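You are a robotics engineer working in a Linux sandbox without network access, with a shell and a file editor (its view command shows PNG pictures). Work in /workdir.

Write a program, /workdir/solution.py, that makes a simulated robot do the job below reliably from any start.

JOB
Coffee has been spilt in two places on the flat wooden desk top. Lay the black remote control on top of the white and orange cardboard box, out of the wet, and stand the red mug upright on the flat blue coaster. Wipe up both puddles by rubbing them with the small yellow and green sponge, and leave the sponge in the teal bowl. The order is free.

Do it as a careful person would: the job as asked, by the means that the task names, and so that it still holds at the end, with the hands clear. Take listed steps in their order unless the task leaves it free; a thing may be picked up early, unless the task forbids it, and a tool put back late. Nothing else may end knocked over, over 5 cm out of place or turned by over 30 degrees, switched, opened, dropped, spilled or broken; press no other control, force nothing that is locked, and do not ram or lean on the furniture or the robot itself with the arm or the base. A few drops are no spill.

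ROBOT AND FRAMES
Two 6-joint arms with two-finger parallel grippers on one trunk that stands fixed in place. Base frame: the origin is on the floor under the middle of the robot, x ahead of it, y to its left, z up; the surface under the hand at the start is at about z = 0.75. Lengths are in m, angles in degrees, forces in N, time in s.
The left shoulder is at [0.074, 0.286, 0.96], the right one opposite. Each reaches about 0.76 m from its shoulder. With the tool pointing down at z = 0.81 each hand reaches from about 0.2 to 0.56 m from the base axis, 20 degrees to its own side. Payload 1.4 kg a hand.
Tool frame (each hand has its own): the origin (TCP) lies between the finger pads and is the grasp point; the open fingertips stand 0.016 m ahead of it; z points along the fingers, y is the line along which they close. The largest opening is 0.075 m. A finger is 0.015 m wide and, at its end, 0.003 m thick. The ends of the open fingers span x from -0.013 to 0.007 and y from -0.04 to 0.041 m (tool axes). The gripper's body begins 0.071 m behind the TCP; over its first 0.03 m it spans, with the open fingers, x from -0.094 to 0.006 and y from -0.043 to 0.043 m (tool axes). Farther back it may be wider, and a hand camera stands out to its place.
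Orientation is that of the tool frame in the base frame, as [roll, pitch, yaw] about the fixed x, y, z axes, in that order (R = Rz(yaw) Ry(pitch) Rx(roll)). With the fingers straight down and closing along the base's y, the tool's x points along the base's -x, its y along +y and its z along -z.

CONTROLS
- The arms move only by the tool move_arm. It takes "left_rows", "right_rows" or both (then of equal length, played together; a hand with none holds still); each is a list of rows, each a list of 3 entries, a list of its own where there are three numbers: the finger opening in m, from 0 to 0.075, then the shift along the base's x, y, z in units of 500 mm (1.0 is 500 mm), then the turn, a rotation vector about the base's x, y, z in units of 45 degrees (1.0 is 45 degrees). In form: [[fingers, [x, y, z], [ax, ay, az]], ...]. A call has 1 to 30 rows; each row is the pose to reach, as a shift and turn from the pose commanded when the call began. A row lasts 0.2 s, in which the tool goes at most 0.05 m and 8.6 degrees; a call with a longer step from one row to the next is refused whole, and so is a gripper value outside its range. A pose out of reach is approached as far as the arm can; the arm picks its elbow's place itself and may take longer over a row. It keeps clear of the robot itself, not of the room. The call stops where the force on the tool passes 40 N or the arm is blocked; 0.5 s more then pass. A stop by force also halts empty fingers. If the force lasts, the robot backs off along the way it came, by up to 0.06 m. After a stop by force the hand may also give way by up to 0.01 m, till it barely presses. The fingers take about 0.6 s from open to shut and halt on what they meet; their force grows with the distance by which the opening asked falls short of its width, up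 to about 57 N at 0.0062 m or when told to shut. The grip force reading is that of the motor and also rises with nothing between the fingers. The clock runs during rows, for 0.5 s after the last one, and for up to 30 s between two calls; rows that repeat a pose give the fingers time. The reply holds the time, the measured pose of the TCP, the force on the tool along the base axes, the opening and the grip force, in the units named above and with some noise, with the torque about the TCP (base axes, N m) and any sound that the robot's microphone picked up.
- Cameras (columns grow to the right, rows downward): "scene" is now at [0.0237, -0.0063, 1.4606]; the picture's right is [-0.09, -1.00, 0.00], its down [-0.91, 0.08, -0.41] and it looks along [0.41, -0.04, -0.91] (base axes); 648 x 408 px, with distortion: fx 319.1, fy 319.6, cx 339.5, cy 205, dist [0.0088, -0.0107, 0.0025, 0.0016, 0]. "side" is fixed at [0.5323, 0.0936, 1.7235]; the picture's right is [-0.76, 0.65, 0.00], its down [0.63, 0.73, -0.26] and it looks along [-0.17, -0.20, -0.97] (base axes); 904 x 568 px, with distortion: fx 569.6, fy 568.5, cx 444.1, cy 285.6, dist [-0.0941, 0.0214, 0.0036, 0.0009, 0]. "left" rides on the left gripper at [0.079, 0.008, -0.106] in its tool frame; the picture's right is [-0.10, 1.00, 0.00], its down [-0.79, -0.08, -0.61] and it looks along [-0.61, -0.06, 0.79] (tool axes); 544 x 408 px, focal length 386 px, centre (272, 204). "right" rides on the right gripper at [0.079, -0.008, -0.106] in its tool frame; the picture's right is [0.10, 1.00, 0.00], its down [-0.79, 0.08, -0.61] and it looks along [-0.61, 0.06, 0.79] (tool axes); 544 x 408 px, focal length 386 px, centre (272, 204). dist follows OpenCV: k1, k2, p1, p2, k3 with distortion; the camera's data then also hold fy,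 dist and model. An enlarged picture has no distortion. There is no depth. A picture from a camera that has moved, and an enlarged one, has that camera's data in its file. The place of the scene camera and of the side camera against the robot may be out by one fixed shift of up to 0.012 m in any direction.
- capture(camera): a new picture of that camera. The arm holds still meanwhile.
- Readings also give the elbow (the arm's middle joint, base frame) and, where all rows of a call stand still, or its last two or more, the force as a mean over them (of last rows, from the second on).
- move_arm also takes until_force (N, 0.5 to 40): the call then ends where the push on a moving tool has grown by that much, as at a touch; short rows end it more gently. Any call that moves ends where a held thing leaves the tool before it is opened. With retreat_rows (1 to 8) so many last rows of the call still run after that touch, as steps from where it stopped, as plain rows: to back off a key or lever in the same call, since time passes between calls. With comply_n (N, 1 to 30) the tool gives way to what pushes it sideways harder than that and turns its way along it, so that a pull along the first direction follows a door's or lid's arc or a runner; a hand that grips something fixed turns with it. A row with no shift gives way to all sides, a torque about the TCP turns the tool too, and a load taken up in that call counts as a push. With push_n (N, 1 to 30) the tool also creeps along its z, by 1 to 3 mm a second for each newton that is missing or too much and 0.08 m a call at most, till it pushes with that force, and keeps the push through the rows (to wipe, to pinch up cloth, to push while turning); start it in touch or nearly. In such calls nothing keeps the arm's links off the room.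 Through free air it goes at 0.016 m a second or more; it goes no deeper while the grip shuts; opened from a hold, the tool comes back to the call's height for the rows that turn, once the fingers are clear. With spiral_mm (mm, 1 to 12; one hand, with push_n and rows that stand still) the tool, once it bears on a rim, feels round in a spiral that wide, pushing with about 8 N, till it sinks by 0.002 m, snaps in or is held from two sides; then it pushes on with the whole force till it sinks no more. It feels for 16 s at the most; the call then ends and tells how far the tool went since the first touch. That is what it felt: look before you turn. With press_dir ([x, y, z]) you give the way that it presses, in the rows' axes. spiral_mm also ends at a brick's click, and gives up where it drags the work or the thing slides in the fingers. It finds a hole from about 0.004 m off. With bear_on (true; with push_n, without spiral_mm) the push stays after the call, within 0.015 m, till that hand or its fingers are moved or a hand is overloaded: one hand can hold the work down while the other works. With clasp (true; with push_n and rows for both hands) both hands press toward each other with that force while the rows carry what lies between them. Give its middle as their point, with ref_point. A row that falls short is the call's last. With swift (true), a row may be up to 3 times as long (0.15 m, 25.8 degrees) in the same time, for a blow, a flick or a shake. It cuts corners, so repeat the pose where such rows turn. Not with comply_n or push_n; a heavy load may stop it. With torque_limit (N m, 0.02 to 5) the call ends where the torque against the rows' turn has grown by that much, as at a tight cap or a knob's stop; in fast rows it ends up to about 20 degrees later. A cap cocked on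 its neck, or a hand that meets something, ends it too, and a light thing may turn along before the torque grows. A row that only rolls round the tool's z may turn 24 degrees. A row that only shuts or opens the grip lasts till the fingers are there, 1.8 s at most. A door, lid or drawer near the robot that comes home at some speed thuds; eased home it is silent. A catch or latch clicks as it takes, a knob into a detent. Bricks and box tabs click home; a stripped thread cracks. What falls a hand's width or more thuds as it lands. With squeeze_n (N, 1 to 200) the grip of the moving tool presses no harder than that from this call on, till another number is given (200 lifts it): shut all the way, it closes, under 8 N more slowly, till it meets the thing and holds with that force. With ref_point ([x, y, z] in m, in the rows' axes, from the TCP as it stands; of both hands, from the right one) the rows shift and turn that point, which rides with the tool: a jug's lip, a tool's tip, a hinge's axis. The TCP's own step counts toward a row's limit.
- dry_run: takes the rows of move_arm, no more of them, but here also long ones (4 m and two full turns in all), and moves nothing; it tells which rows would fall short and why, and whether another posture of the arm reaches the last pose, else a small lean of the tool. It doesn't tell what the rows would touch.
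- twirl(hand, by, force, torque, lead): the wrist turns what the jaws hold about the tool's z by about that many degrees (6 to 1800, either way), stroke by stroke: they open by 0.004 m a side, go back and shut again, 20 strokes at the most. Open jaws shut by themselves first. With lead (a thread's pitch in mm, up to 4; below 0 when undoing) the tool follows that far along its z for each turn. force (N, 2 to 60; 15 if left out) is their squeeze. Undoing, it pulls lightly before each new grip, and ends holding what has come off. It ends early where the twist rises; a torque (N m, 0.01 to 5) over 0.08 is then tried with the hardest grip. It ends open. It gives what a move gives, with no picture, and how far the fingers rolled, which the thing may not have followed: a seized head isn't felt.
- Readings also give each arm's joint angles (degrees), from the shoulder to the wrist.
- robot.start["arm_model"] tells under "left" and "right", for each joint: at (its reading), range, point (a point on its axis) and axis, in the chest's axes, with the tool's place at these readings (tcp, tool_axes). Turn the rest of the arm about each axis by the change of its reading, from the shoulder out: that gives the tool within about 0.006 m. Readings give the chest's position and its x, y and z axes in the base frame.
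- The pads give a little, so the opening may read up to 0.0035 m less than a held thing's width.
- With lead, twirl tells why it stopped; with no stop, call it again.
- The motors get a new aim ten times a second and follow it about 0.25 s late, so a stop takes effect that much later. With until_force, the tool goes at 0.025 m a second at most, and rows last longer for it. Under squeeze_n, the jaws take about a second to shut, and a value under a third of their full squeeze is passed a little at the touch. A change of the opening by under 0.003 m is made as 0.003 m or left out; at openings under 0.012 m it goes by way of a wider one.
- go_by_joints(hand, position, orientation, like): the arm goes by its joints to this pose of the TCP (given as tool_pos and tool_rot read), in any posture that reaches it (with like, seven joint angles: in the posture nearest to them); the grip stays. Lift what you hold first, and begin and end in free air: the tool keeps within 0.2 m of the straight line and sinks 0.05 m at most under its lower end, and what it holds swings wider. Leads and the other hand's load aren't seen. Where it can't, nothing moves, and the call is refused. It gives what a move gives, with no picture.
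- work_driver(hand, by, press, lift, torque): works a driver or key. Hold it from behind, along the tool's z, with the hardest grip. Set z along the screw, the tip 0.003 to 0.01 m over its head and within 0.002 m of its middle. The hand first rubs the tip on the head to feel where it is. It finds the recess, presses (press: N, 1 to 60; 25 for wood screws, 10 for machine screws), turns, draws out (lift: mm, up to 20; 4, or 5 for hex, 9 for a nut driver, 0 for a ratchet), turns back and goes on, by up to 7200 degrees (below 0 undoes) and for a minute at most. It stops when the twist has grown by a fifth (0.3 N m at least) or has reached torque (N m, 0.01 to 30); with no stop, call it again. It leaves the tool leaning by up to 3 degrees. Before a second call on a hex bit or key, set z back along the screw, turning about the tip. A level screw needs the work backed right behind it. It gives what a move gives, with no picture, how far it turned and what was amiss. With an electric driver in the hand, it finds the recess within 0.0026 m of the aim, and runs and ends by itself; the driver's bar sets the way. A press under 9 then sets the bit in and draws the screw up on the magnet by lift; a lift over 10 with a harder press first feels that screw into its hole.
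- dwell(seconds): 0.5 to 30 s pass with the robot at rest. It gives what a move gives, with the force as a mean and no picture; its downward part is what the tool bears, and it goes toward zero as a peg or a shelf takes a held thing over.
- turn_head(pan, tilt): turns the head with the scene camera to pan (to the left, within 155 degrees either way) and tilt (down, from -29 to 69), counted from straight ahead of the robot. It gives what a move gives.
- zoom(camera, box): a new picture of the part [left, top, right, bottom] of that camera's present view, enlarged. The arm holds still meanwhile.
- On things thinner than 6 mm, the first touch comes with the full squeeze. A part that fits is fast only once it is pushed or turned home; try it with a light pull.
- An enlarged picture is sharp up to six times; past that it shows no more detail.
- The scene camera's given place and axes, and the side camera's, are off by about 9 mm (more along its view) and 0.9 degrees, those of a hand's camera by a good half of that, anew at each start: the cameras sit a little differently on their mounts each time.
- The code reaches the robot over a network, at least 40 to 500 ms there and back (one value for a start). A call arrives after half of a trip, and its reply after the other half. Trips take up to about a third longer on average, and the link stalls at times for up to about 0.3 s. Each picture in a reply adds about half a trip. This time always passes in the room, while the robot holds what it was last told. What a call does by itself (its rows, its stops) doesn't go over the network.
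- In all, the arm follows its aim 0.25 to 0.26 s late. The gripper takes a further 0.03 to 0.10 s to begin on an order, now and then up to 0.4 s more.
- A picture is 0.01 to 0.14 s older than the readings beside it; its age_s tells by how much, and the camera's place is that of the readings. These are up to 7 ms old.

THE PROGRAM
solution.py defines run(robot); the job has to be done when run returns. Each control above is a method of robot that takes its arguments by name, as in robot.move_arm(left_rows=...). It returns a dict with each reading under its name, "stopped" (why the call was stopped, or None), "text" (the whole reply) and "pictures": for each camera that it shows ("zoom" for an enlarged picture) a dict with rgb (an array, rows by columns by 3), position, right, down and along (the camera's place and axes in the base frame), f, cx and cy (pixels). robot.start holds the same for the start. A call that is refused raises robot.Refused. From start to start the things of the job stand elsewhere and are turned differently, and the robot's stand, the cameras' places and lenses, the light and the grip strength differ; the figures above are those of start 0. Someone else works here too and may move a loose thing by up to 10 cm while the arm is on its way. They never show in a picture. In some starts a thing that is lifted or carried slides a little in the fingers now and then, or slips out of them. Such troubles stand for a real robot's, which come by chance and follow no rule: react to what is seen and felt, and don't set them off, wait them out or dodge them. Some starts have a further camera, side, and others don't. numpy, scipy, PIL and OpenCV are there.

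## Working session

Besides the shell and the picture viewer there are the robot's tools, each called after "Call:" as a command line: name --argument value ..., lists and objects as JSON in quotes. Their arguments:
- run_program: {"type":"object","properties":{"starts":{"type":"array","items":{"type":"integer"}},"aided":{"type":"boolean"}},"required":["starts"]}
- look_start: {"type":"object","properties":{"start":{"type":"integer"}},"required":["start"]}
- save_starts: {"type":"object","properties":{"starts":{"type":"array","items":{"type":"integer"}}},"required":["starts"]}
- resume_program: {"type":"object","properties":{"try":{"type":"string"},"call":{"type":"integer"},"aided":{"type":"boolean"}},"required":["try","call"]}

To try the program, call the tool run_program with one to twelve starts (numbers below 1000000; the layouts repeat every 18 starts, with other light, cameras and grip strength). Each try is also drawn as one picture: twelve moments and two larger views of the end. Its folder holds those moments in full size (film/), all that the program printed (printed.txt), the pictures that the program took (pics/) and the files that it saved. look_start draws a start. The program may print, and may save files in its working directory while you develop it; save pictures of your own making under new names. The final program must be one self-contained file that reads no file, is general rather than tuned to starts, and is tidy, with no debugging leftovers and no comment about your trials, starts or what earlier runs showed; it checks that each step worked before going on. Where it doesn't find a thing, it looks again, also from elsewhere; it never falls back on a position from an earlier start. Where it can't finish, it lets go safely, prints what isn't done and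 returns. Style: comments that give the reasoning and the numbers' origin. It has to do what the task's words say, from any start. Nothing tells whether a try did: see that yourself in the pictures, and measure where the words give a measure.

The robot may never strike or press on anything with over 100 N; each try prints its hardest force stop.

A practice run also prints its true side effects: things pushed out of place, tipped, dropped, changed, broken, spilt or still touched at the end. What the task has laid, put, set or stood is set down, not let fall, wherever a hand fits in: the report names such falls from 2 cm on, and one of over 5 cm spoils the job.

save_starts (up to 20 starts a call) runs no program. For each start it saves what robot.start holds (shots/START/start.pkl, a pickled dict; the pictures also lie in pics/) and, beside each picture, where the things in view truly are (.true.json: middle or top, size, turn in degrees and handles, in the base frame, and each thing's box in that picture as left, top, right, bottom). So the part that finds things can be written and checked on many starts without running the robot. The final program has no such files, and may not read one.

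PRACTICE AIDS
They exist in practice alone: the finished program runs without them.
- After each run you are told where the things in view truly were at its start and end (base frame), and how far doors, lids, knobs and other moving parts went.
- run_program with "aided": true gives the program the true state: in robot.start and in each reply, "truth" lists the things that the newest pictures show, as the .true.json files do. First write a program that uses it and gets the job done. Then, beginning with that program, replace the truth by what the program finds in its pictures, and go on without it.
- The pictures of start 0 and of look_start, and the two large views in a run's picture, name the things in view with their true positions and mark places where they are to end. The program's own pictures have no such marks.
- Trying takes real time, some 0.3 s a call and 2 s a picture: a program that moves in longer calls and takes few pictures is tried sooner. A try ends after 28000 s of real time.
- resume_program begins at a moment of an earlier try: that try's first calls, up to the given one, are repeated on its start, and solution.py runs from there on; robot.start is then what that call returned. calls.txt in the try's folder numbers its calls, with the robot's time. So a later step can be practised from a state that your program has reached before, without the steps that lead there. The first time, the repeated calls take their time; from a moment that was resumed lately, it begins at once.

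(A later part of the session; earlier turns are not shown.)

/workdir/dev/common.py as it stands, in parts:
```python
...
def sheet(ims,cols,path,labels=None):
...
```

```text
truly, at the start (base frame, m): remote control middle [0.515, -0.05, 0.76], turned 92.0 degrees; thermal box middle [0.48, 0.12, 0.783], turned -90.0 degrees; mug middle [0.335, 0.176, 0.8], turned 140.0 degrees; printed coaster middle [0.597, 0.146, 0.76], turned 81.0 degrees; sponge middle [0.34, -0.21, 0.766]; food bowl middle [0.481, -0.315, 0.771], turned 23.0 degrees; remote control power key middle [0.447, -0.062, 0.771], slid to -0.0 (shut 0.0, open 0.002); remote control input key middle [0.47, -0.043, 0.771], slid to -0.0 (shut 0.0, open 0.002); remote control brighter key middle [0.495, -0.06, 0.771], slid to -0.0 (shut 0.0, open 0.002); remote control dimmer key middle [0.52, -0.041, 0.771], slid to -0.0 (shut 0.0, open 0.002); black keyboard mute key middle [0.45, 0.322, 0.774], slid to -0.0 (shut 0.0, open 0.004); black keyboard number pad enter key middle [0.469, 0.322, 0.774], slid to -0.0 (shut 0.0, open 0.004); black keyboard number pad dot key middle [0.45, 0.341, 0.774], slid to -0.0 (shut 0.0, open 0.004); black keyboard calc key middle [0.488, 0.323, 0.774], slid to -0.0 (shut 0.0, open 0.004); black keyboard number pad three key middle [0.469, 0.341, 0.774], slid to -0.0 (shut 0.0, open 0.004); black keyboard number pad zero key middle [0.449, 0.36, 0.774], slid to -0.0 (shut 0.0, open 0.004)
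truly, at the end (base frame, m): remote control middle [0.482, 0.126, 0.823], turned 9.0 degrees; thermal box middle [0.48, 0.12, 0.783], turned -90.0 degrees; mug middle [0.595, 0.146, 0.814], turned -123.0 degrees; printed coaster middle [0.597, 0.146, 0.76], turned 81.0 degrees; sponge middle [0.481, -0.315, 0.776]; food bowl middle [0.481, -0.315, 0.771], turned 23.0 degrees; gamepad right stick middle [0.352, 0.448, 0.799], turned to -0.0 degrees (shut -20.0, open 20.0); gamepad left stick middle [0.343, 0.491, 0.799], turned to -0.0 degrees (shut -20.0, open 20.0); gamepad two key middle [0.375, 0.424, 0.79], slid to -0.0 (shut 0.0, open 0.002); gamepad pause key middle [0.374, 0.475, 0.791], slid to -0.0 (shut 0.0, open 0.002); gamepad one key middle [0.38, 0.439, 0.79], slid to -0.0 (shut 0.0, open 0.002); gamepad middle [0.341, 0.469, 0.773], turned -78.0 degrees; gamepad cross key middle [0.36, 0.518, 0.791], slid to -0.0 (shut 0.0, open 0.002); black keyboard right ctrl key middle [0.447, 0.436, 0.774], slid to -0.0 (shut 0.0, open 0.004); black keyboard left key middle [0.448, 0.417, 0.774], slid to -0.0 (shut 0.0, open 0.004); black keyboard fn key middle [0.447, 0.455, 0.774], slid to -0.0 (shut 0.0, open 0.004)
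truly, parts that move: remote control power key slides from 0 (shut) to 2 (open) mm: -0 at the start, -0 to -0 on the way, -0 at the end; remote control input key slides from 0 (shut) to 2 (open) mm: -0 at the start, -0 to -0 on the way, -0 at the end; remote control brighter key slides from 0 (shut) to 2 (open) mm: -0 at the start, -0 to -0 on the way, -0 at the end; remote control dimmer key slides from 0 (shut) to 2 (open) mm: -0 at the start, -0 to -0 on the way, -0 at the end; black keyboard mute key slides from 0 (shut) to 4 (open) mm: -0 at the start, -0 to -0 on the way, -0 at the end; black keyboard number pad enter key slides from 0 (shut) to 4 (open) mm: -0 at the start, -0 to -0 on the way, -0 at the end; black keyboard number pad dot key slides from 0 (shut) to 4 (open) mm: -0 at the start, -0 to -0 on the way, -0 at the end; black keyboard calc key slides from 0 (shut) to 4 (open) mm: -0 at the start, -0 to -0 on the way, -0 at the end
All is done.

start 619: the program ran to its end; ended at 234 s after 185 calls; force stops 0; side effects: none; picture: runs/048_start619/film.png
truly, at the start (base frame, m): remote control middle [0.455, -0.005, 0.76], turned -83.0 degrees; thermal box middle [0.43, 0.17, 0.783], turned -90.0 degrees; mug middle [0.326, 0.126, 0.8], turned 87.0 degrees; printed coaster middle [0.574, 0.204, 0.76], turned 116.0 degrees; sponge middle [0.288, -0.182, 0.766]; food bowl middle [0.482, -0.246, 0.771], turned 88.0 degrees; remote control dimmer key middle [0.451, -0.015, 0.771], slid to -0.0 (shut 0.0, open 0.002); remote control brighter key middle [0.474, 0.006, 0.771], slid to -0.0 (shut 0.0, open 0.002); remote control input key middle [0.501, -0.009, 0.771], slid to -0.0 (shut 0.0, open 0.002); remote control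 power key middle [0.521, 0.012, 0.771], slid to -0.0 (shut 0.0, open 0.002); black keyboard mute key middle [0.4, 0.372, 0.774], slid to -0.0 (shut 0.0, open 0.004); black keyboard number pad enter key middle [0.419, 0.372, 0.774], slid to -0.0 (shut 0.0, open 0.004); black keyboard calc key middle [0.438, 0.373, 0.774], slid to -0.0 (shut 0.0, open 0.004); black keyboard number pad dot key middle [0.4, 0.391, 0.774], slid to -0.0 (shut 0.0, open 0.004); black keyboard number pad three key middle [0.419, 0.391, 0.774], slid to -0.0 (shut 0.0, open 0.004); black keyboard plus key middle [0.457, 0.373, 0.774], slid to -0.0 (shut 0.0, open 0.004)
truly, at the end (base frame, m): remote control middle [0.434, 0.177, 0.823], turned 179.0 degrees; thermal box middle [0.43, 0.17, 0.783], turned -90.0 degrees; mug middle [0.566, 0.219, 0.814], turned 90.0 degrees; printed coaster middle [0.574, 0.204, 0.76], turned 116.0 degrees; sponge middle [0.482, -0.247, 0.778]; food bowl middle [0.482, -0.246, 0.771], turned 88.0 degrees; gamepad right stick middle [0.302, 0.498, 0.799], turned to -0.0 degrees (shut -20.0, open 20.0); gamepad left stick middle [0.293, 0.541, 0.799], turned to -0.0 degrees (shut -20.0, open 20.0); gamepad pause key middle [0.324, 0.525, 0.791], slid to -0.0 (shut 0.0, open 0.002); gamepad middle [0.291, 0.519, 0.773], turned -78.0 degrees; gamepad cross key middle [0.31, 0.568, 0.791], slid to -0.0 (shut 0.0, open 0.002); black keyboard right key middle [0.399, 0.429, 0.774], slid to -0.0 (shut 0.0, open 0.004); black keyboard down key middle [0.398, 0.448, 0.774], slid to -0.0 (shut 0.0, open 0.004); black keyboard number pad zero key middle [0.399, 0.41, 0.774], slid to -0.0 (shut 0.0, open 0.004); black keyboard left key middle [0.398, 0.467, 0.774],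 slid to -0.0 (shut 0.0, open 0.004); black keyboard number pad dot key middle [0.4, 0.391, 0.774], slid to -0.0 (shut 0.0, open 0.004)
truly, parts that move: remote control dimmer key slides from 0 (shut) to 2 (open) mm: -0 at the start, -0 to -0 on the way, -0 at the end; remote control brighter key slides from 0 (shut) to 2 (open) mm: -0 at the start, -0 to -0 on the way, -0 at the end; remote control input key slides from 0 (shut) to 2 (open) mm: -0 at the start, -0 to -0 on the way, -0 at the end; remote control power key slides from 0 (shut) to 2 (open) mm: -0 at the start, -0 to -0 on the way, -0 at the end; black keyboard mute key slides from 0 (shut) to 4 (open) mm: -0 at the start, -0 to -0 on the way, -0 at the end; black keyboard number pad enter key slides from 0 (shut) to 4 (open) mm: -0 at the start, -0 to -0 on the way, -0 at the end; black keyboard calc key slides from 0 (shut) to 4 (open) mm: -0 at the start, -0 to -0 on the way, -0 at the end; black keyboard number pad dot key slides from 0 (shut) to 4 (open) mm: -0 at the start, -0 to -0 on the way, -0 at the end
All is done.

start 620: the program ran to its end; ended at 263 s after 187 calls; force stops 0; side effects: none; picture: runs/048_start620/film.png
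truly, at the start (base frame, m): remote control middle [0.49, -0.05, 0.76], turned -90.0 degrees; thermal box middle [0.387, 0.21, 0.783], turned -175.0 degrees; mug middle [0.391, 0.049, 0.8], turned -34.0 degrees; printed coaster middle [0.63, 0.135, 0.76], turned 55.0 degrees; sponge middle [0.34, -0.21, 0.766]; food bowl middle [0.438, -0.357, 0.771], turned -81.0 degrees; remote control dimmer key middle [0.485, -0.059, 0.771], slid to -0.0 (shut 0.0, open 0.002); remote control brighter key middle [0.51, -0.041, 0.771], slid to -0.0 (shut 0.0, open 0.002); remote control input key middle [0.535, -0.059, 0.771], slid to -0.0 (shut 0.0, open 0.002); remote control power key middle [0.558, -0.041, 0.771], slid to -0.0 (shut 0.0, open 0.002); black keyboard mute key middle [0.45, 0.322, 0.774], slid to -0.0 (shut 0.0, open 0.004); black keyboard number pad enter key middle [0.469, 0.322, 0.774], slid to -0.0 (shut 0.0, open 0.004); black keyboard number pad dot key middle [0.45, 0.341, 0.774], slid to -0.0 (shut 0.0, open 0.004); black keyboard calc key middle [0.488, 0.323, 0.774], slid to -0.0 (shut 0.0, open 0.004); black keyboard number pad three key middle [0.469, 0.341, 0.774], slid to -0.0 (shut 0.0, open 0.004); black keyboard number pad zero key middle [0.449, 0.36, 0.774], slid to -0.0 (shut 0.0, open 0.004)
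truly, at the end (base frame, m): remote control middle [0.383, 0.2, 0.823], turned -87.0 degrees; thermal box middle [0.387, 0.21, 0.783], turned -175.0 degrees; mug middle [0.649, 0.126, 0.814], turned -32.0 degrees; printed coaster middle [0.63, 0.135, 0.76], turned 56.0 degrees; sponge middle [0.438, -0.355, 0.776]; food bowl middle [0.438, -0.357, 0.771], turned -81.0 degrees; gamepad right stick middle [0.352, 0.448, 0.799], turned to -0.0 degrees (shut -20.0, open 20.0); gamepad left stick middle [0.343, 0.491, 0.799], turned to -0.0 degrees (shut -20.0, open 20.0); gamepad two key middle [0.375, 0.424, 0.79], slid to -0.0 (shut 0.0, open 0.002); gamepad one key middle [0.38, 0.439, 0.79], slid to -0.0 (shut 0.0, open 0.002); gamepad pause key middle [0.374, 0.475, 0.791], slid to -0.0 (shut 0.0, open 0.002); gamepad middle [0.341, 0.469, 0.773], turned -78.0 degrees; gamepad cross key middle [0.36, 0.518, 0.791], slid to -0.0 (shut 0.0, open 0.002); black keyboard right ctrl key middle [0.447, 0.436, 0.774], slid to -0.0 (shut 0.0, open 0.004); black keyboard left key middle [0.448, 0.417, 0.774], slid to -0.0 (shut 0.0, open 0.004); black keyboard fn key middle [0.447, 0.455, 0.774], slid to -0.0 (shut 0.0, open 0.004)
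truly, parts that move: remote control dimmer key slides from 0 (shut) to 2 (open) mm: -0 at the start, -0 to -0 on the way, -0 at the end; remote control brighter key slides from 0 (shut) to 2 (open) mm: -0 at the start, -0 to -0 on the way, -0 at the end; remote control input key slides from 0 (shut) to 2 (open) mm: -0 at the start, -0 to -0 on the way, -0 at the end; remote control power key slides from 0 (shut) to 2 (open) mm: -0 at the start, -0 to -0 on the way, -0 at the end; black keyboard mute key slides from 0 (shut) to 4 (open) mm: -0 at the start, -0 to -0 on the way, -0 at the end; black keyboard number pad enter key slides from 0 (shut) to 4 (open) mm: -0 at the start, -0 to -0 on the way, -0 at the end; black keyboard number pad dot key slides from 0 (shut) to 4 (open) mm: -0 at the start, -0 to -0 on the way, -0 at the end; black keyboard calc key slides from 0 (shut) to 4 (open) mm: -0 at the start, -0 to -0 on the way, -0 at the end
All is done.

start 621: the program ran to its end; ended at 275 s after 203 calls; force stops 0; side effects: none; picture: runs/048_start621/film.png
truly, at the start (base frame, m): remote control middle [0.54, 0.05, 0.76], turned -90.0 degrees; thermal box middle [0.525, 0.31, 0.783], turned -162.0 degrees; mug middle [0.402, 0.165, 0.8], turned 177.0 degrees; printed coaster middle [0.696, 0.173, 0.76], turned -105.0 degrees; sponge middle [0.406, -0.198, 0.766]; food bowl middle [0.555, -0.214, 0.771], turned -82.0 degrees; remote control dimmer key middle [0.535, 0.041, 0.771], slid to -0.0 (shut 0.0, open 0.002); remote control brighter key middle [0.56, 0.059, 0.771], slid to -0.0 (shut 0.0, open 0.002); remote control input key middle [0.585, 0.041, 0.771], slid to -0.0 (shut 0.0, open 0.002); black keyboard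 mute key middle [0.5, 0.422, 0.774], slid to -0.0 (shut 0.0, open 0.004); remote control power key middle [0.608, 0.059, 0.771], slid to -0.0 (shut 0.0, open 0.002); black keyboard number pad enter key middle [0.519, 0.422, 0.774], slid to -0.0 (shut 0.0, open 0.004); black keyboard number pad dot key middle [0.5, 0.441, 0.774], slid to -0.0 (shut 0.0, open 0.004); black keyboard number pad three key middle [0.519, 0.441, 0.774], slid to -0.0 (shut 0.0, open 0.004); black keyboard calc key middle [0.538, 0.423, 0.774], slid to -0.0 (shut 0.0, open 0.004); black keyboard number pad zero key middle [0.499, 0.46, 0.774], slid to -0.0 (shut 0.0, open 0.004)
truly, at the end (base frame, m): remote control middle [0.519, 0.298, 0.823], turned -71.0 degrees; thermal box middle [0.525, 0.31, 0.783], turned -162.0 degrees; mug middle [0.692, 0.171, 0.814], turned -114.0 degrees; printed coaster middle [0.696, 0.173, 0.76], turned -104.0 degrees; sponge middle [0.555, -0.213, 0.778]; food bowl middle [0.555, -0.214, 0.771], turned -82.0 degrees; gamepad right stick middle [0.402, 0.548, 0.799], turned to -0.0 degrees (shut -20.0, open 20.0); gamepad left stick middle [0.393, 0.591, 0.799], turned to -0.0 degrees (shut -20.0, open 20.0); gamepad middle [0.391, 0.569, 0.773], turned -78.0 degrees; gamepad pause key middle [0.424, 0.575, 0.791], slid to -0.0 (shut 0.0, open 0.002); gamepad cross key middle [0.41, 0.618, 0.791], slid to -0.0 (shut 0.0, open 0.002); black keyboard mute key middle [0.5, 0.422, 0.774], slid to -0.0 (shut 0.0, open 0.004); black keyboard number pad dot key middle [0.5, 0.441, 0.774], slid to -0.0 (shut 0.0, open 0.004); black keyboard number pad zero key middle [0.499, 0.46, 0.774], slid to -0.0 (shut 0.0, open 0.004); black keyboard right key middle [0.499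, 0.479, 0.774], slid to -0.0 (shut 0.0, open 0.004); remote control dimmer key middle [0.517, 0.288, 0.834], slid to -0.0 (shut 0.0, open 0.002)
truly, parts that move: remote control dimmer key slides from 0 (shut) to 2 (open) mm: -0 at the start, -0 to -0 on the way, -0 at the end; remote control brighter key slides from 0 (shut) to 2 (open) mm: -0 at the start, -0 to -0 on the way, -0 at the end; remote control input key slides from 0 (shut) to 2 (open) mm: -0 at the start, -0 to -0 on the way, -0 at the end; black keyboard mute key slides from 0 (shut) to 4 (open) mm: -0 at the start, -0 to -0 on the way, -0 at the end; remote control power key slides from 0 (shut) to 2 (open) mm: -0 at the start, -0 to -0 on the way, -0 at the end; black keyboard number pad enter key slides from 0 (shut) to 4 (open) mm: -0 at the start, -0 to -0 on the way, -0 at the end; black keyboard number pad dot key slides from 0 (shut) to 4 (open) mm: -0 at the start, -0 to -0 on the way, -0 at the end; black keyboard number pad three key slides from 0 (shut) to 4 (open) mm: -0 at the start, -0 to -0 on the way, -0 at the end
All is done.

start 622: the program ran to its end; ended at 263 s after 215 calls; force stops 0; side effects: none; picture: runs/048_start622/film.png
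truly, at the start (base frame, m): remote control middle [0.49, 0.05, 0.76], turned -90.0 degrees; thermal box middle [0.474, 0.236, 0.783], turned 84.0 degrees; mug middle [0.345, 0.186, 0.8], turned -83.0 degrees; printed coaster middle [0.634, 0.221, 0.76], turned 126.0 degrees; sponge middle [0.332, -0.132, 0.766]; food bowl middle [0.499, -0.217, 0.771], turned 154.0 degrees; remote control dimmer key middle [0.485, 0.041, 0.771], slid to -0.0 (shut 0.0, open 0.002); remote control brighter key middle [0.51, 0.059, 0.771], slid to -0.0 (shut 0.0, open 0.002); remote control input key middle [0.535, 0.041, 0.771], slid to -0.0 (shut 0.0, open 0.002); remote control power key middle [0.558, 0.059, 0.771], slid to -0.0 (shut 0.0, open 0.002); black keyboard mute key middle [0.45, 0.422, 0.774], slid to -0.0 (shut 0.0, open 0.004); black keyboard number pad enter key middle [0.469, 0.422, 0.774], slid to -0.0 (shut 0.0, open 0.004); black keyboard number pad dot key middle [0.45, 0.441, 0.774], slid to -0.0 (shut 0.0, open 0.004); black keyboard calc key middle [0.488, 0.423, 0.774], slid to -0.0 (shut 0.0, open 0.004); black keyboard number pad three key middle [0.469, 0.441, 0.774], slid to -0.0 (shut 0.0, open 0.004); black keyboard number pad zero key middle [0.449, 0.46, 0.774], slid to -0.0 (shut 0.0, open 0.004)
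truly, at the end (base frame, m): remote control middle [0.48, 0.22, 0.823], turned -19.0 degrees; thermal box middle [0.474, 0.236, 0.783], turned 84.0 degrees; mug middle [0.639, 0.242, 0.814], turned 72.0 degrees; printed coaster middle [0.634, 0.221, 0.76], turned 126.0 degrees; sponge middle [0.499, -0.22, 0.778]; food bowl middle [0.499, -0.217, 0.771], turned 154.0 degrees; gamepad right stick middle [0.352, 0.548, 0.799], turned to -0.0 degrees (shut -20.0, open 20.0); gamepad two key middle [0.375, 0.524, 0.79], slid to -0.0 (shut 0.0, open 0.002); gamepad one key middle [0.38, 0.539, 0.79], slid to -0.0 (shut 0.0, open 0.002); gamepad left stick middle [0.343, 0.591, 0.799], turned to -0.0 degrees (shut -20.0, open 20.0); gamepad pause key middle [0.374, 0.575, 0.791], slid to -0.0 (shut 0.0, open 0.002); gamepad middle [0.341, 0.569, 0.773], turned -78.0 degrees; gamepad cross key middle [0.36, 0.618, 0.791], slid to -0.0 (shut 0.0, open 0.002); black keyboard number pad dot key middle [0.45, 0.441, 0.774], slid to -0.0 (shut 0.0, open 0.004); black keyboard mute key middle [0.45, 0.422, 0.774], slid to -0.0 (shut 0.0, open 0.004); black keyboard number pad zero key middle [0.449, 0.46, 0.774], slid to -0.0 (shut 0.0, open 0.004)
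truly, parts that move: remote control dimmer key slides from 0 (shut) to 2 (open) mm: -0 at the start, -0 to -0 on the way, -0 at the end; remote control brighter key slides from 0 (shut) to 2 (open) mm: -0 at the start, -0 to -0 on the way, -0 at the end; remote control input key slides from 0 (shut) to 2 (open) mm: -0 at the start, -0 to -0 on the way, -0 at the end; remote control power key slides from 0 (shut) to 2 (open) mm: -0 at the start, -0 to -0 on the way, -0 at the end; black keyboard mute key slides from 0 (shut) to 4 (open) mm: -0 at the start, -0 to -0 on the way, -0 at the end; black keyboard number pad enter key slides from 0 (shut) to 4 (open) mm: -0 at the start, -0 to -0 on the way, -0 at the end; black keyboard number pad dot key slides from 0 (shut) to 4 (open) mm: -0 at the start, -0 to -0 on the way, -0 at the end; black keyboard calc key slides from 0 (shut) to 4 (open) mm: -0 at the start, -0 to -0 on the way, -0 at the end
While standing the mug on the coaster: the left arm was stopped: stopped in row 4 (left hand): the held thing left the tool; the commanded pose is now the measured one.
All is done.

start 623: the program ran to its end; ended at 328 s after 248 calls; force stops 0; side effects: none; picture: runs/048_start623/film.png
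truly, at the start (base frame, m): remote control middle [0.579, 0.008, 0.76], turned -87.0 degrees; thermal box middle [0.38, 0.239, 0.783], turned -153.0 degrees; mug middle [0.399, 0.079, 0.8], turned 156.0 degrees; printed coaster middle [0.567, 0.172, 0.76], turned 160.0 degrees; sponge middle [0.282, -0.16, 0.766]; food bowl middle [0.386, -0.316, 0.771], turned -4.0 degrees; black keyboard mute key middle [0.4, 0.372, 0.774], slid to -0.0 (shut 0.0, open 0.004); black keyboard number pad enter key middle [0.419, 0.372, 0.774], slid to -0.0 (shut 0.0, open 0.004); black keyboard number pad dot key middle [0.4, 0.391, 0.774], slid to -0.0 (shut 0.0, open 0.004); black keyboard calc key middle [0.438, 0.373, 0.774], slid to -0.0 (shut 0.0, open 0.004); black keyboard number pad three key middle [0.419, 0.391, 0.774], slid to -0.0 (shut 0.0, open 0.004); black keyboard plus key middle [0.457, 0.373, 0.774], slid to -0.0 (shut 0.0, open 0.004); black keyboard number pad six key middle [0.438, 0.392, 0.774], slid to -0.0 (shut 0.0, open 0.004); black keyboard number pad zero key middle [0.399, 0.41, 0.774], slid to -0.0 (shut 0.0, open 0.004); black keyboard number pad minus key middle [0.476, 0.374, 0.774], slid to -0.0 (shut 0.0, open 0.004); black keyboard number pad two key middle [0.418, 0.41, 0.774], slid to -0.0 (shut 0.0, open 0.004)
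truly, at the end (base frame, m): remote control middle [0.376, 0.226, 0.823], turned -61.0 degrees; thermal box middle [0.38, 0.239, 0.783], turned -153.0 degrees; mug middle [0.545, 0.168, 0.814], turned -163.0 degrees; printed coaster middle [0.567, 0.172, 0.76], turned 160.0 degrees; sponge middle [0.387, -0.311, 0.778]; food bowl middle [0.387, -0.314, 0.771], turned -3.0 degrees; gamepad right stick middle [0.302, 0.498, 0.799], turned to -0.0 degrees (shut -20.0, open 20.0); gamepad two key middle [0.325, 0.474, 0.79], slid to -0.0 (shut 0.0, open 0.002); gamepad one key middle [0.33, 0.489, 0.79], slid to -0.0 (shut 0.0, open 0.002); gamepad left stick middle [0.293, 0.541, 0.799], turned to -0.0 degrees (shut -20.0, open 20.0); gamepad pause key middle [0.324, 0.525, 0.791], slid to -0.0 (shut 0.0, open 0.002); gamepad middle [0.291, 0.519, 0.773], turned -78.0 degrees; gamepad cross key middle [0.31, 0.568, 0.791], slid to -0.0 (shut 0.0, open 0.002); black keyboard right key middle [0.399, 0.429, 0.774], slid to -0.0 (shut 0.0, open 0.004); black keyboard down key middle [0.398, 0.448, 0.774], slid to -0.0 (shut 0.0, open 0.004); black keyboard number pad zero key middle [0.399, 0.41, 0.774], slid to -0.0 (shut 0.0, open 0.004)
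truly, parts that move: black keyboard mute key slides from 0 (shut) to 4 (open) mm: -0 at the start, -0 to -0 on the way, -0 at the end; black keyboard number pad enter key slides from 0 (shut) to 4 (open) mm: -0 at the start, -0 to -0 on the way, -0 at the end; black keyboard number pad dot key slides from 0 (shut) to 4 (open) mm: -0 at the start, -0 to -0 on the way, -0 at the end; black keyboard calc key slides from 0 (shut) to 4 (open) mm: -0 at the start, -0 to -0 on the way, -0 at the end; black keyboard number pad three key slides from 0 (shut) to 4 (open) mm: -0 at the start, -0 to -0 on the way, -0 at the end; black keyboard plus key slides from 0 (shut) to 4 (open) mm: -0 at the start, -0 to -0 on the way, -0 at the end; black keyboard number pad six key slides from 0 (shut) to 4 (open) mm: -0 at the start, -0 to -0 on the way, -0 at the end; black keyboard number pad zero key slides from 0 (shut) to 4 (open) mm: -0 at the start, -0 to -0 on the way, -0 at the end
All is done.
```

```bash
cd /workdir/dev; cat > ends.py <<'E'
from common import *
import sys
ims=[];labs=[]
for run in sys.argv[1:]:
    z=sorted(glob.glob(f'/workdir/runs/{run}/pics/*_zoom.png'))
    for f,l in((z[0],'before'),(z[-1],'after')):
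        im=cv2.imread(f)[...,::-1]; h,w=im.shape[:2]; im=im[int(h*.1):int(h*.95),int(w*.2):int(w*.92)]
        ims.append(cv2.resize((255*(im/255.)**.75).astype(np.uint8),(330,245),interpolation=cv2.INTER_AREA)); labs.append(f'{run[-3:]} {l}')
sheet(ims,6,'a.png',labs)
E
python3 ends.py $(cd ../runs; ls -d 048_*)
```

```text
(no output)
```

View /workdir/dev/a.png

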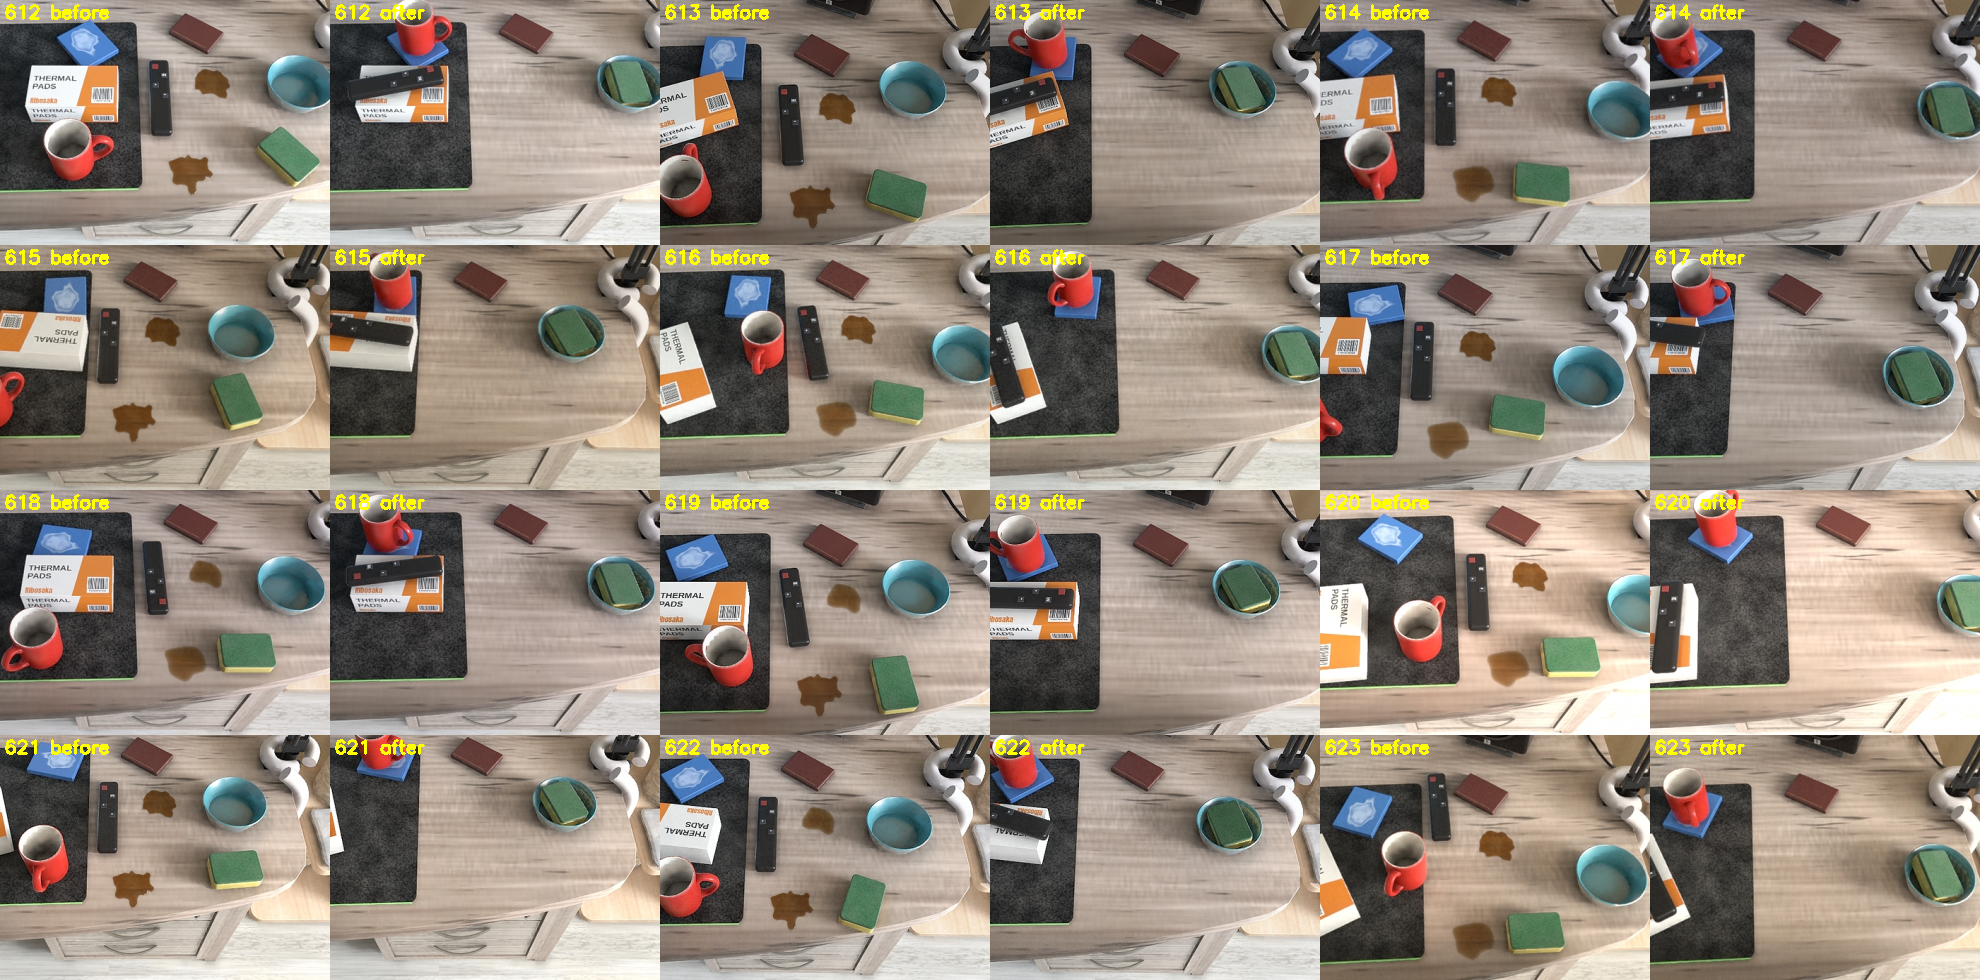

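```bash
cd /workdir/dev; cat > t72.py <<'E'
from common import *
ims=[];labs=[]
for run,lo,hi in(('048_start615',0,6),('048_start622',0,0)):
    z=sorted(glob.glob(f'/workdir/runs/{run}/pics/*.png')); print(run,[os.path.basename(f)[:-4] for f in z][:34])
E
python3 t72.py; cat ../runs/048_start622/printed.txt; awk '{printf "%s:%s ",$1,substr($4,1,2)}' ../runs/048_start622/calls.txt | cut -c1-900
```

```text
048_start615 ['000_left', '000_right', '000_scene', '000_side', '002_scene', '005_left', '009_right', '010_zoom', '011_zoom', '014_zoom', '015_left', '017_left', '029_zoom', '032_zoom', '033_left', '035_left', '048_zoom', '052_zoom', '064_zoom', '072_zoom', '075_zoom', '076_left', '078_left', '096_zoom', '100_zoom', '114_zoom', '115_zoom', '118_zoom', '132_zoom', '133_zoom', '140_zoom', '142_zoom', '143_right', '146_right']
048_start622 ['000_left', '000_right', '000_scene', '000_side', '002_scene', '005_left', '009_right', '010_zoom', '011_zoom', '014_zoom', '015_left', '017_left', '030_zoom', '034_zoom', '049_zoom', '056_zoom', '059_zoom', '060_left', '062_left', '077_zoom', '080_zoom', '081_left', '083_left', '095_zoom', '099_zoom', '111_zoom', '112_zoom', '116_zoom', '128_zoom', '129_zoom', '138_zoom', '140_zoom', '141_right', '144_right']
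While standing the mug on the coaster: the left arm was stopped: stopped in row 4 (left hand): the held thing left the tool; the commanded pose is now the measured one.
All is done.
1:tu 2:ca 3:mo 4:mo 5:ca 6:mo 7:mo 8:ca 9:zo 10:zo 11:mo 12:zo 13:ca 14:mo 15:ca 16:mo 17:mo 18:mo 19:mo 20:mo 21:mo 22:mo 23:mo 24:mo 25:mo 26:zo 27:mo 28:mo 29:zo 30:mo 31:mo 32:mo 33:mo 34:mo 35:mo 36:mo 37:mo 38:mo 39:mo 40:mo 41:mo 42:zo 43:mo 44:mo 45:mo 46:mo 47:mo 48:zo 49:mo 50:zo 51:ca 52:mo 53:ca 54:mo 55:mo 56:mo 57:mo 58:mo 59:mo 60:mo 61:mo 62:mo 63:mo 64:mo 65:zo 66:mo 67:zo 68:ca 69:mo 70:ca 71:mo 72:mo 73:mo 74:mo 75:mo 76:mo 77:mo 78:mo 79:mo 80:zo 81:mo 82:mo 83:zo 84:mo 85:mo 86:mo 87:mo 88:mo 89:mo 90:mo 91:mo 92:mo 93:mo 94:zo 95:zo 96:mo 97:mo 98:zo 99:mo 100:mo 101:mo 102:mo 103:mo 104:mo 105:mo 106:mo 107:mo 108:mo 109:zo 110:zo 111:mo 112:mo 113:mo 114:mo 115:mo 116:mo 117:zo 118:mo 119:zo 120:ca 121:mo 122:ca 123:mo 124:mo 125:mo 126:mo 127:mo 128:mo 129:mo 130:mo 131:mo 132:mo 133:mo 134:zo 135:mo 136:mo 137:mo 138:mo 139:mo 140:mo 141:mo 142:mo 143:mo 144:mo 
```

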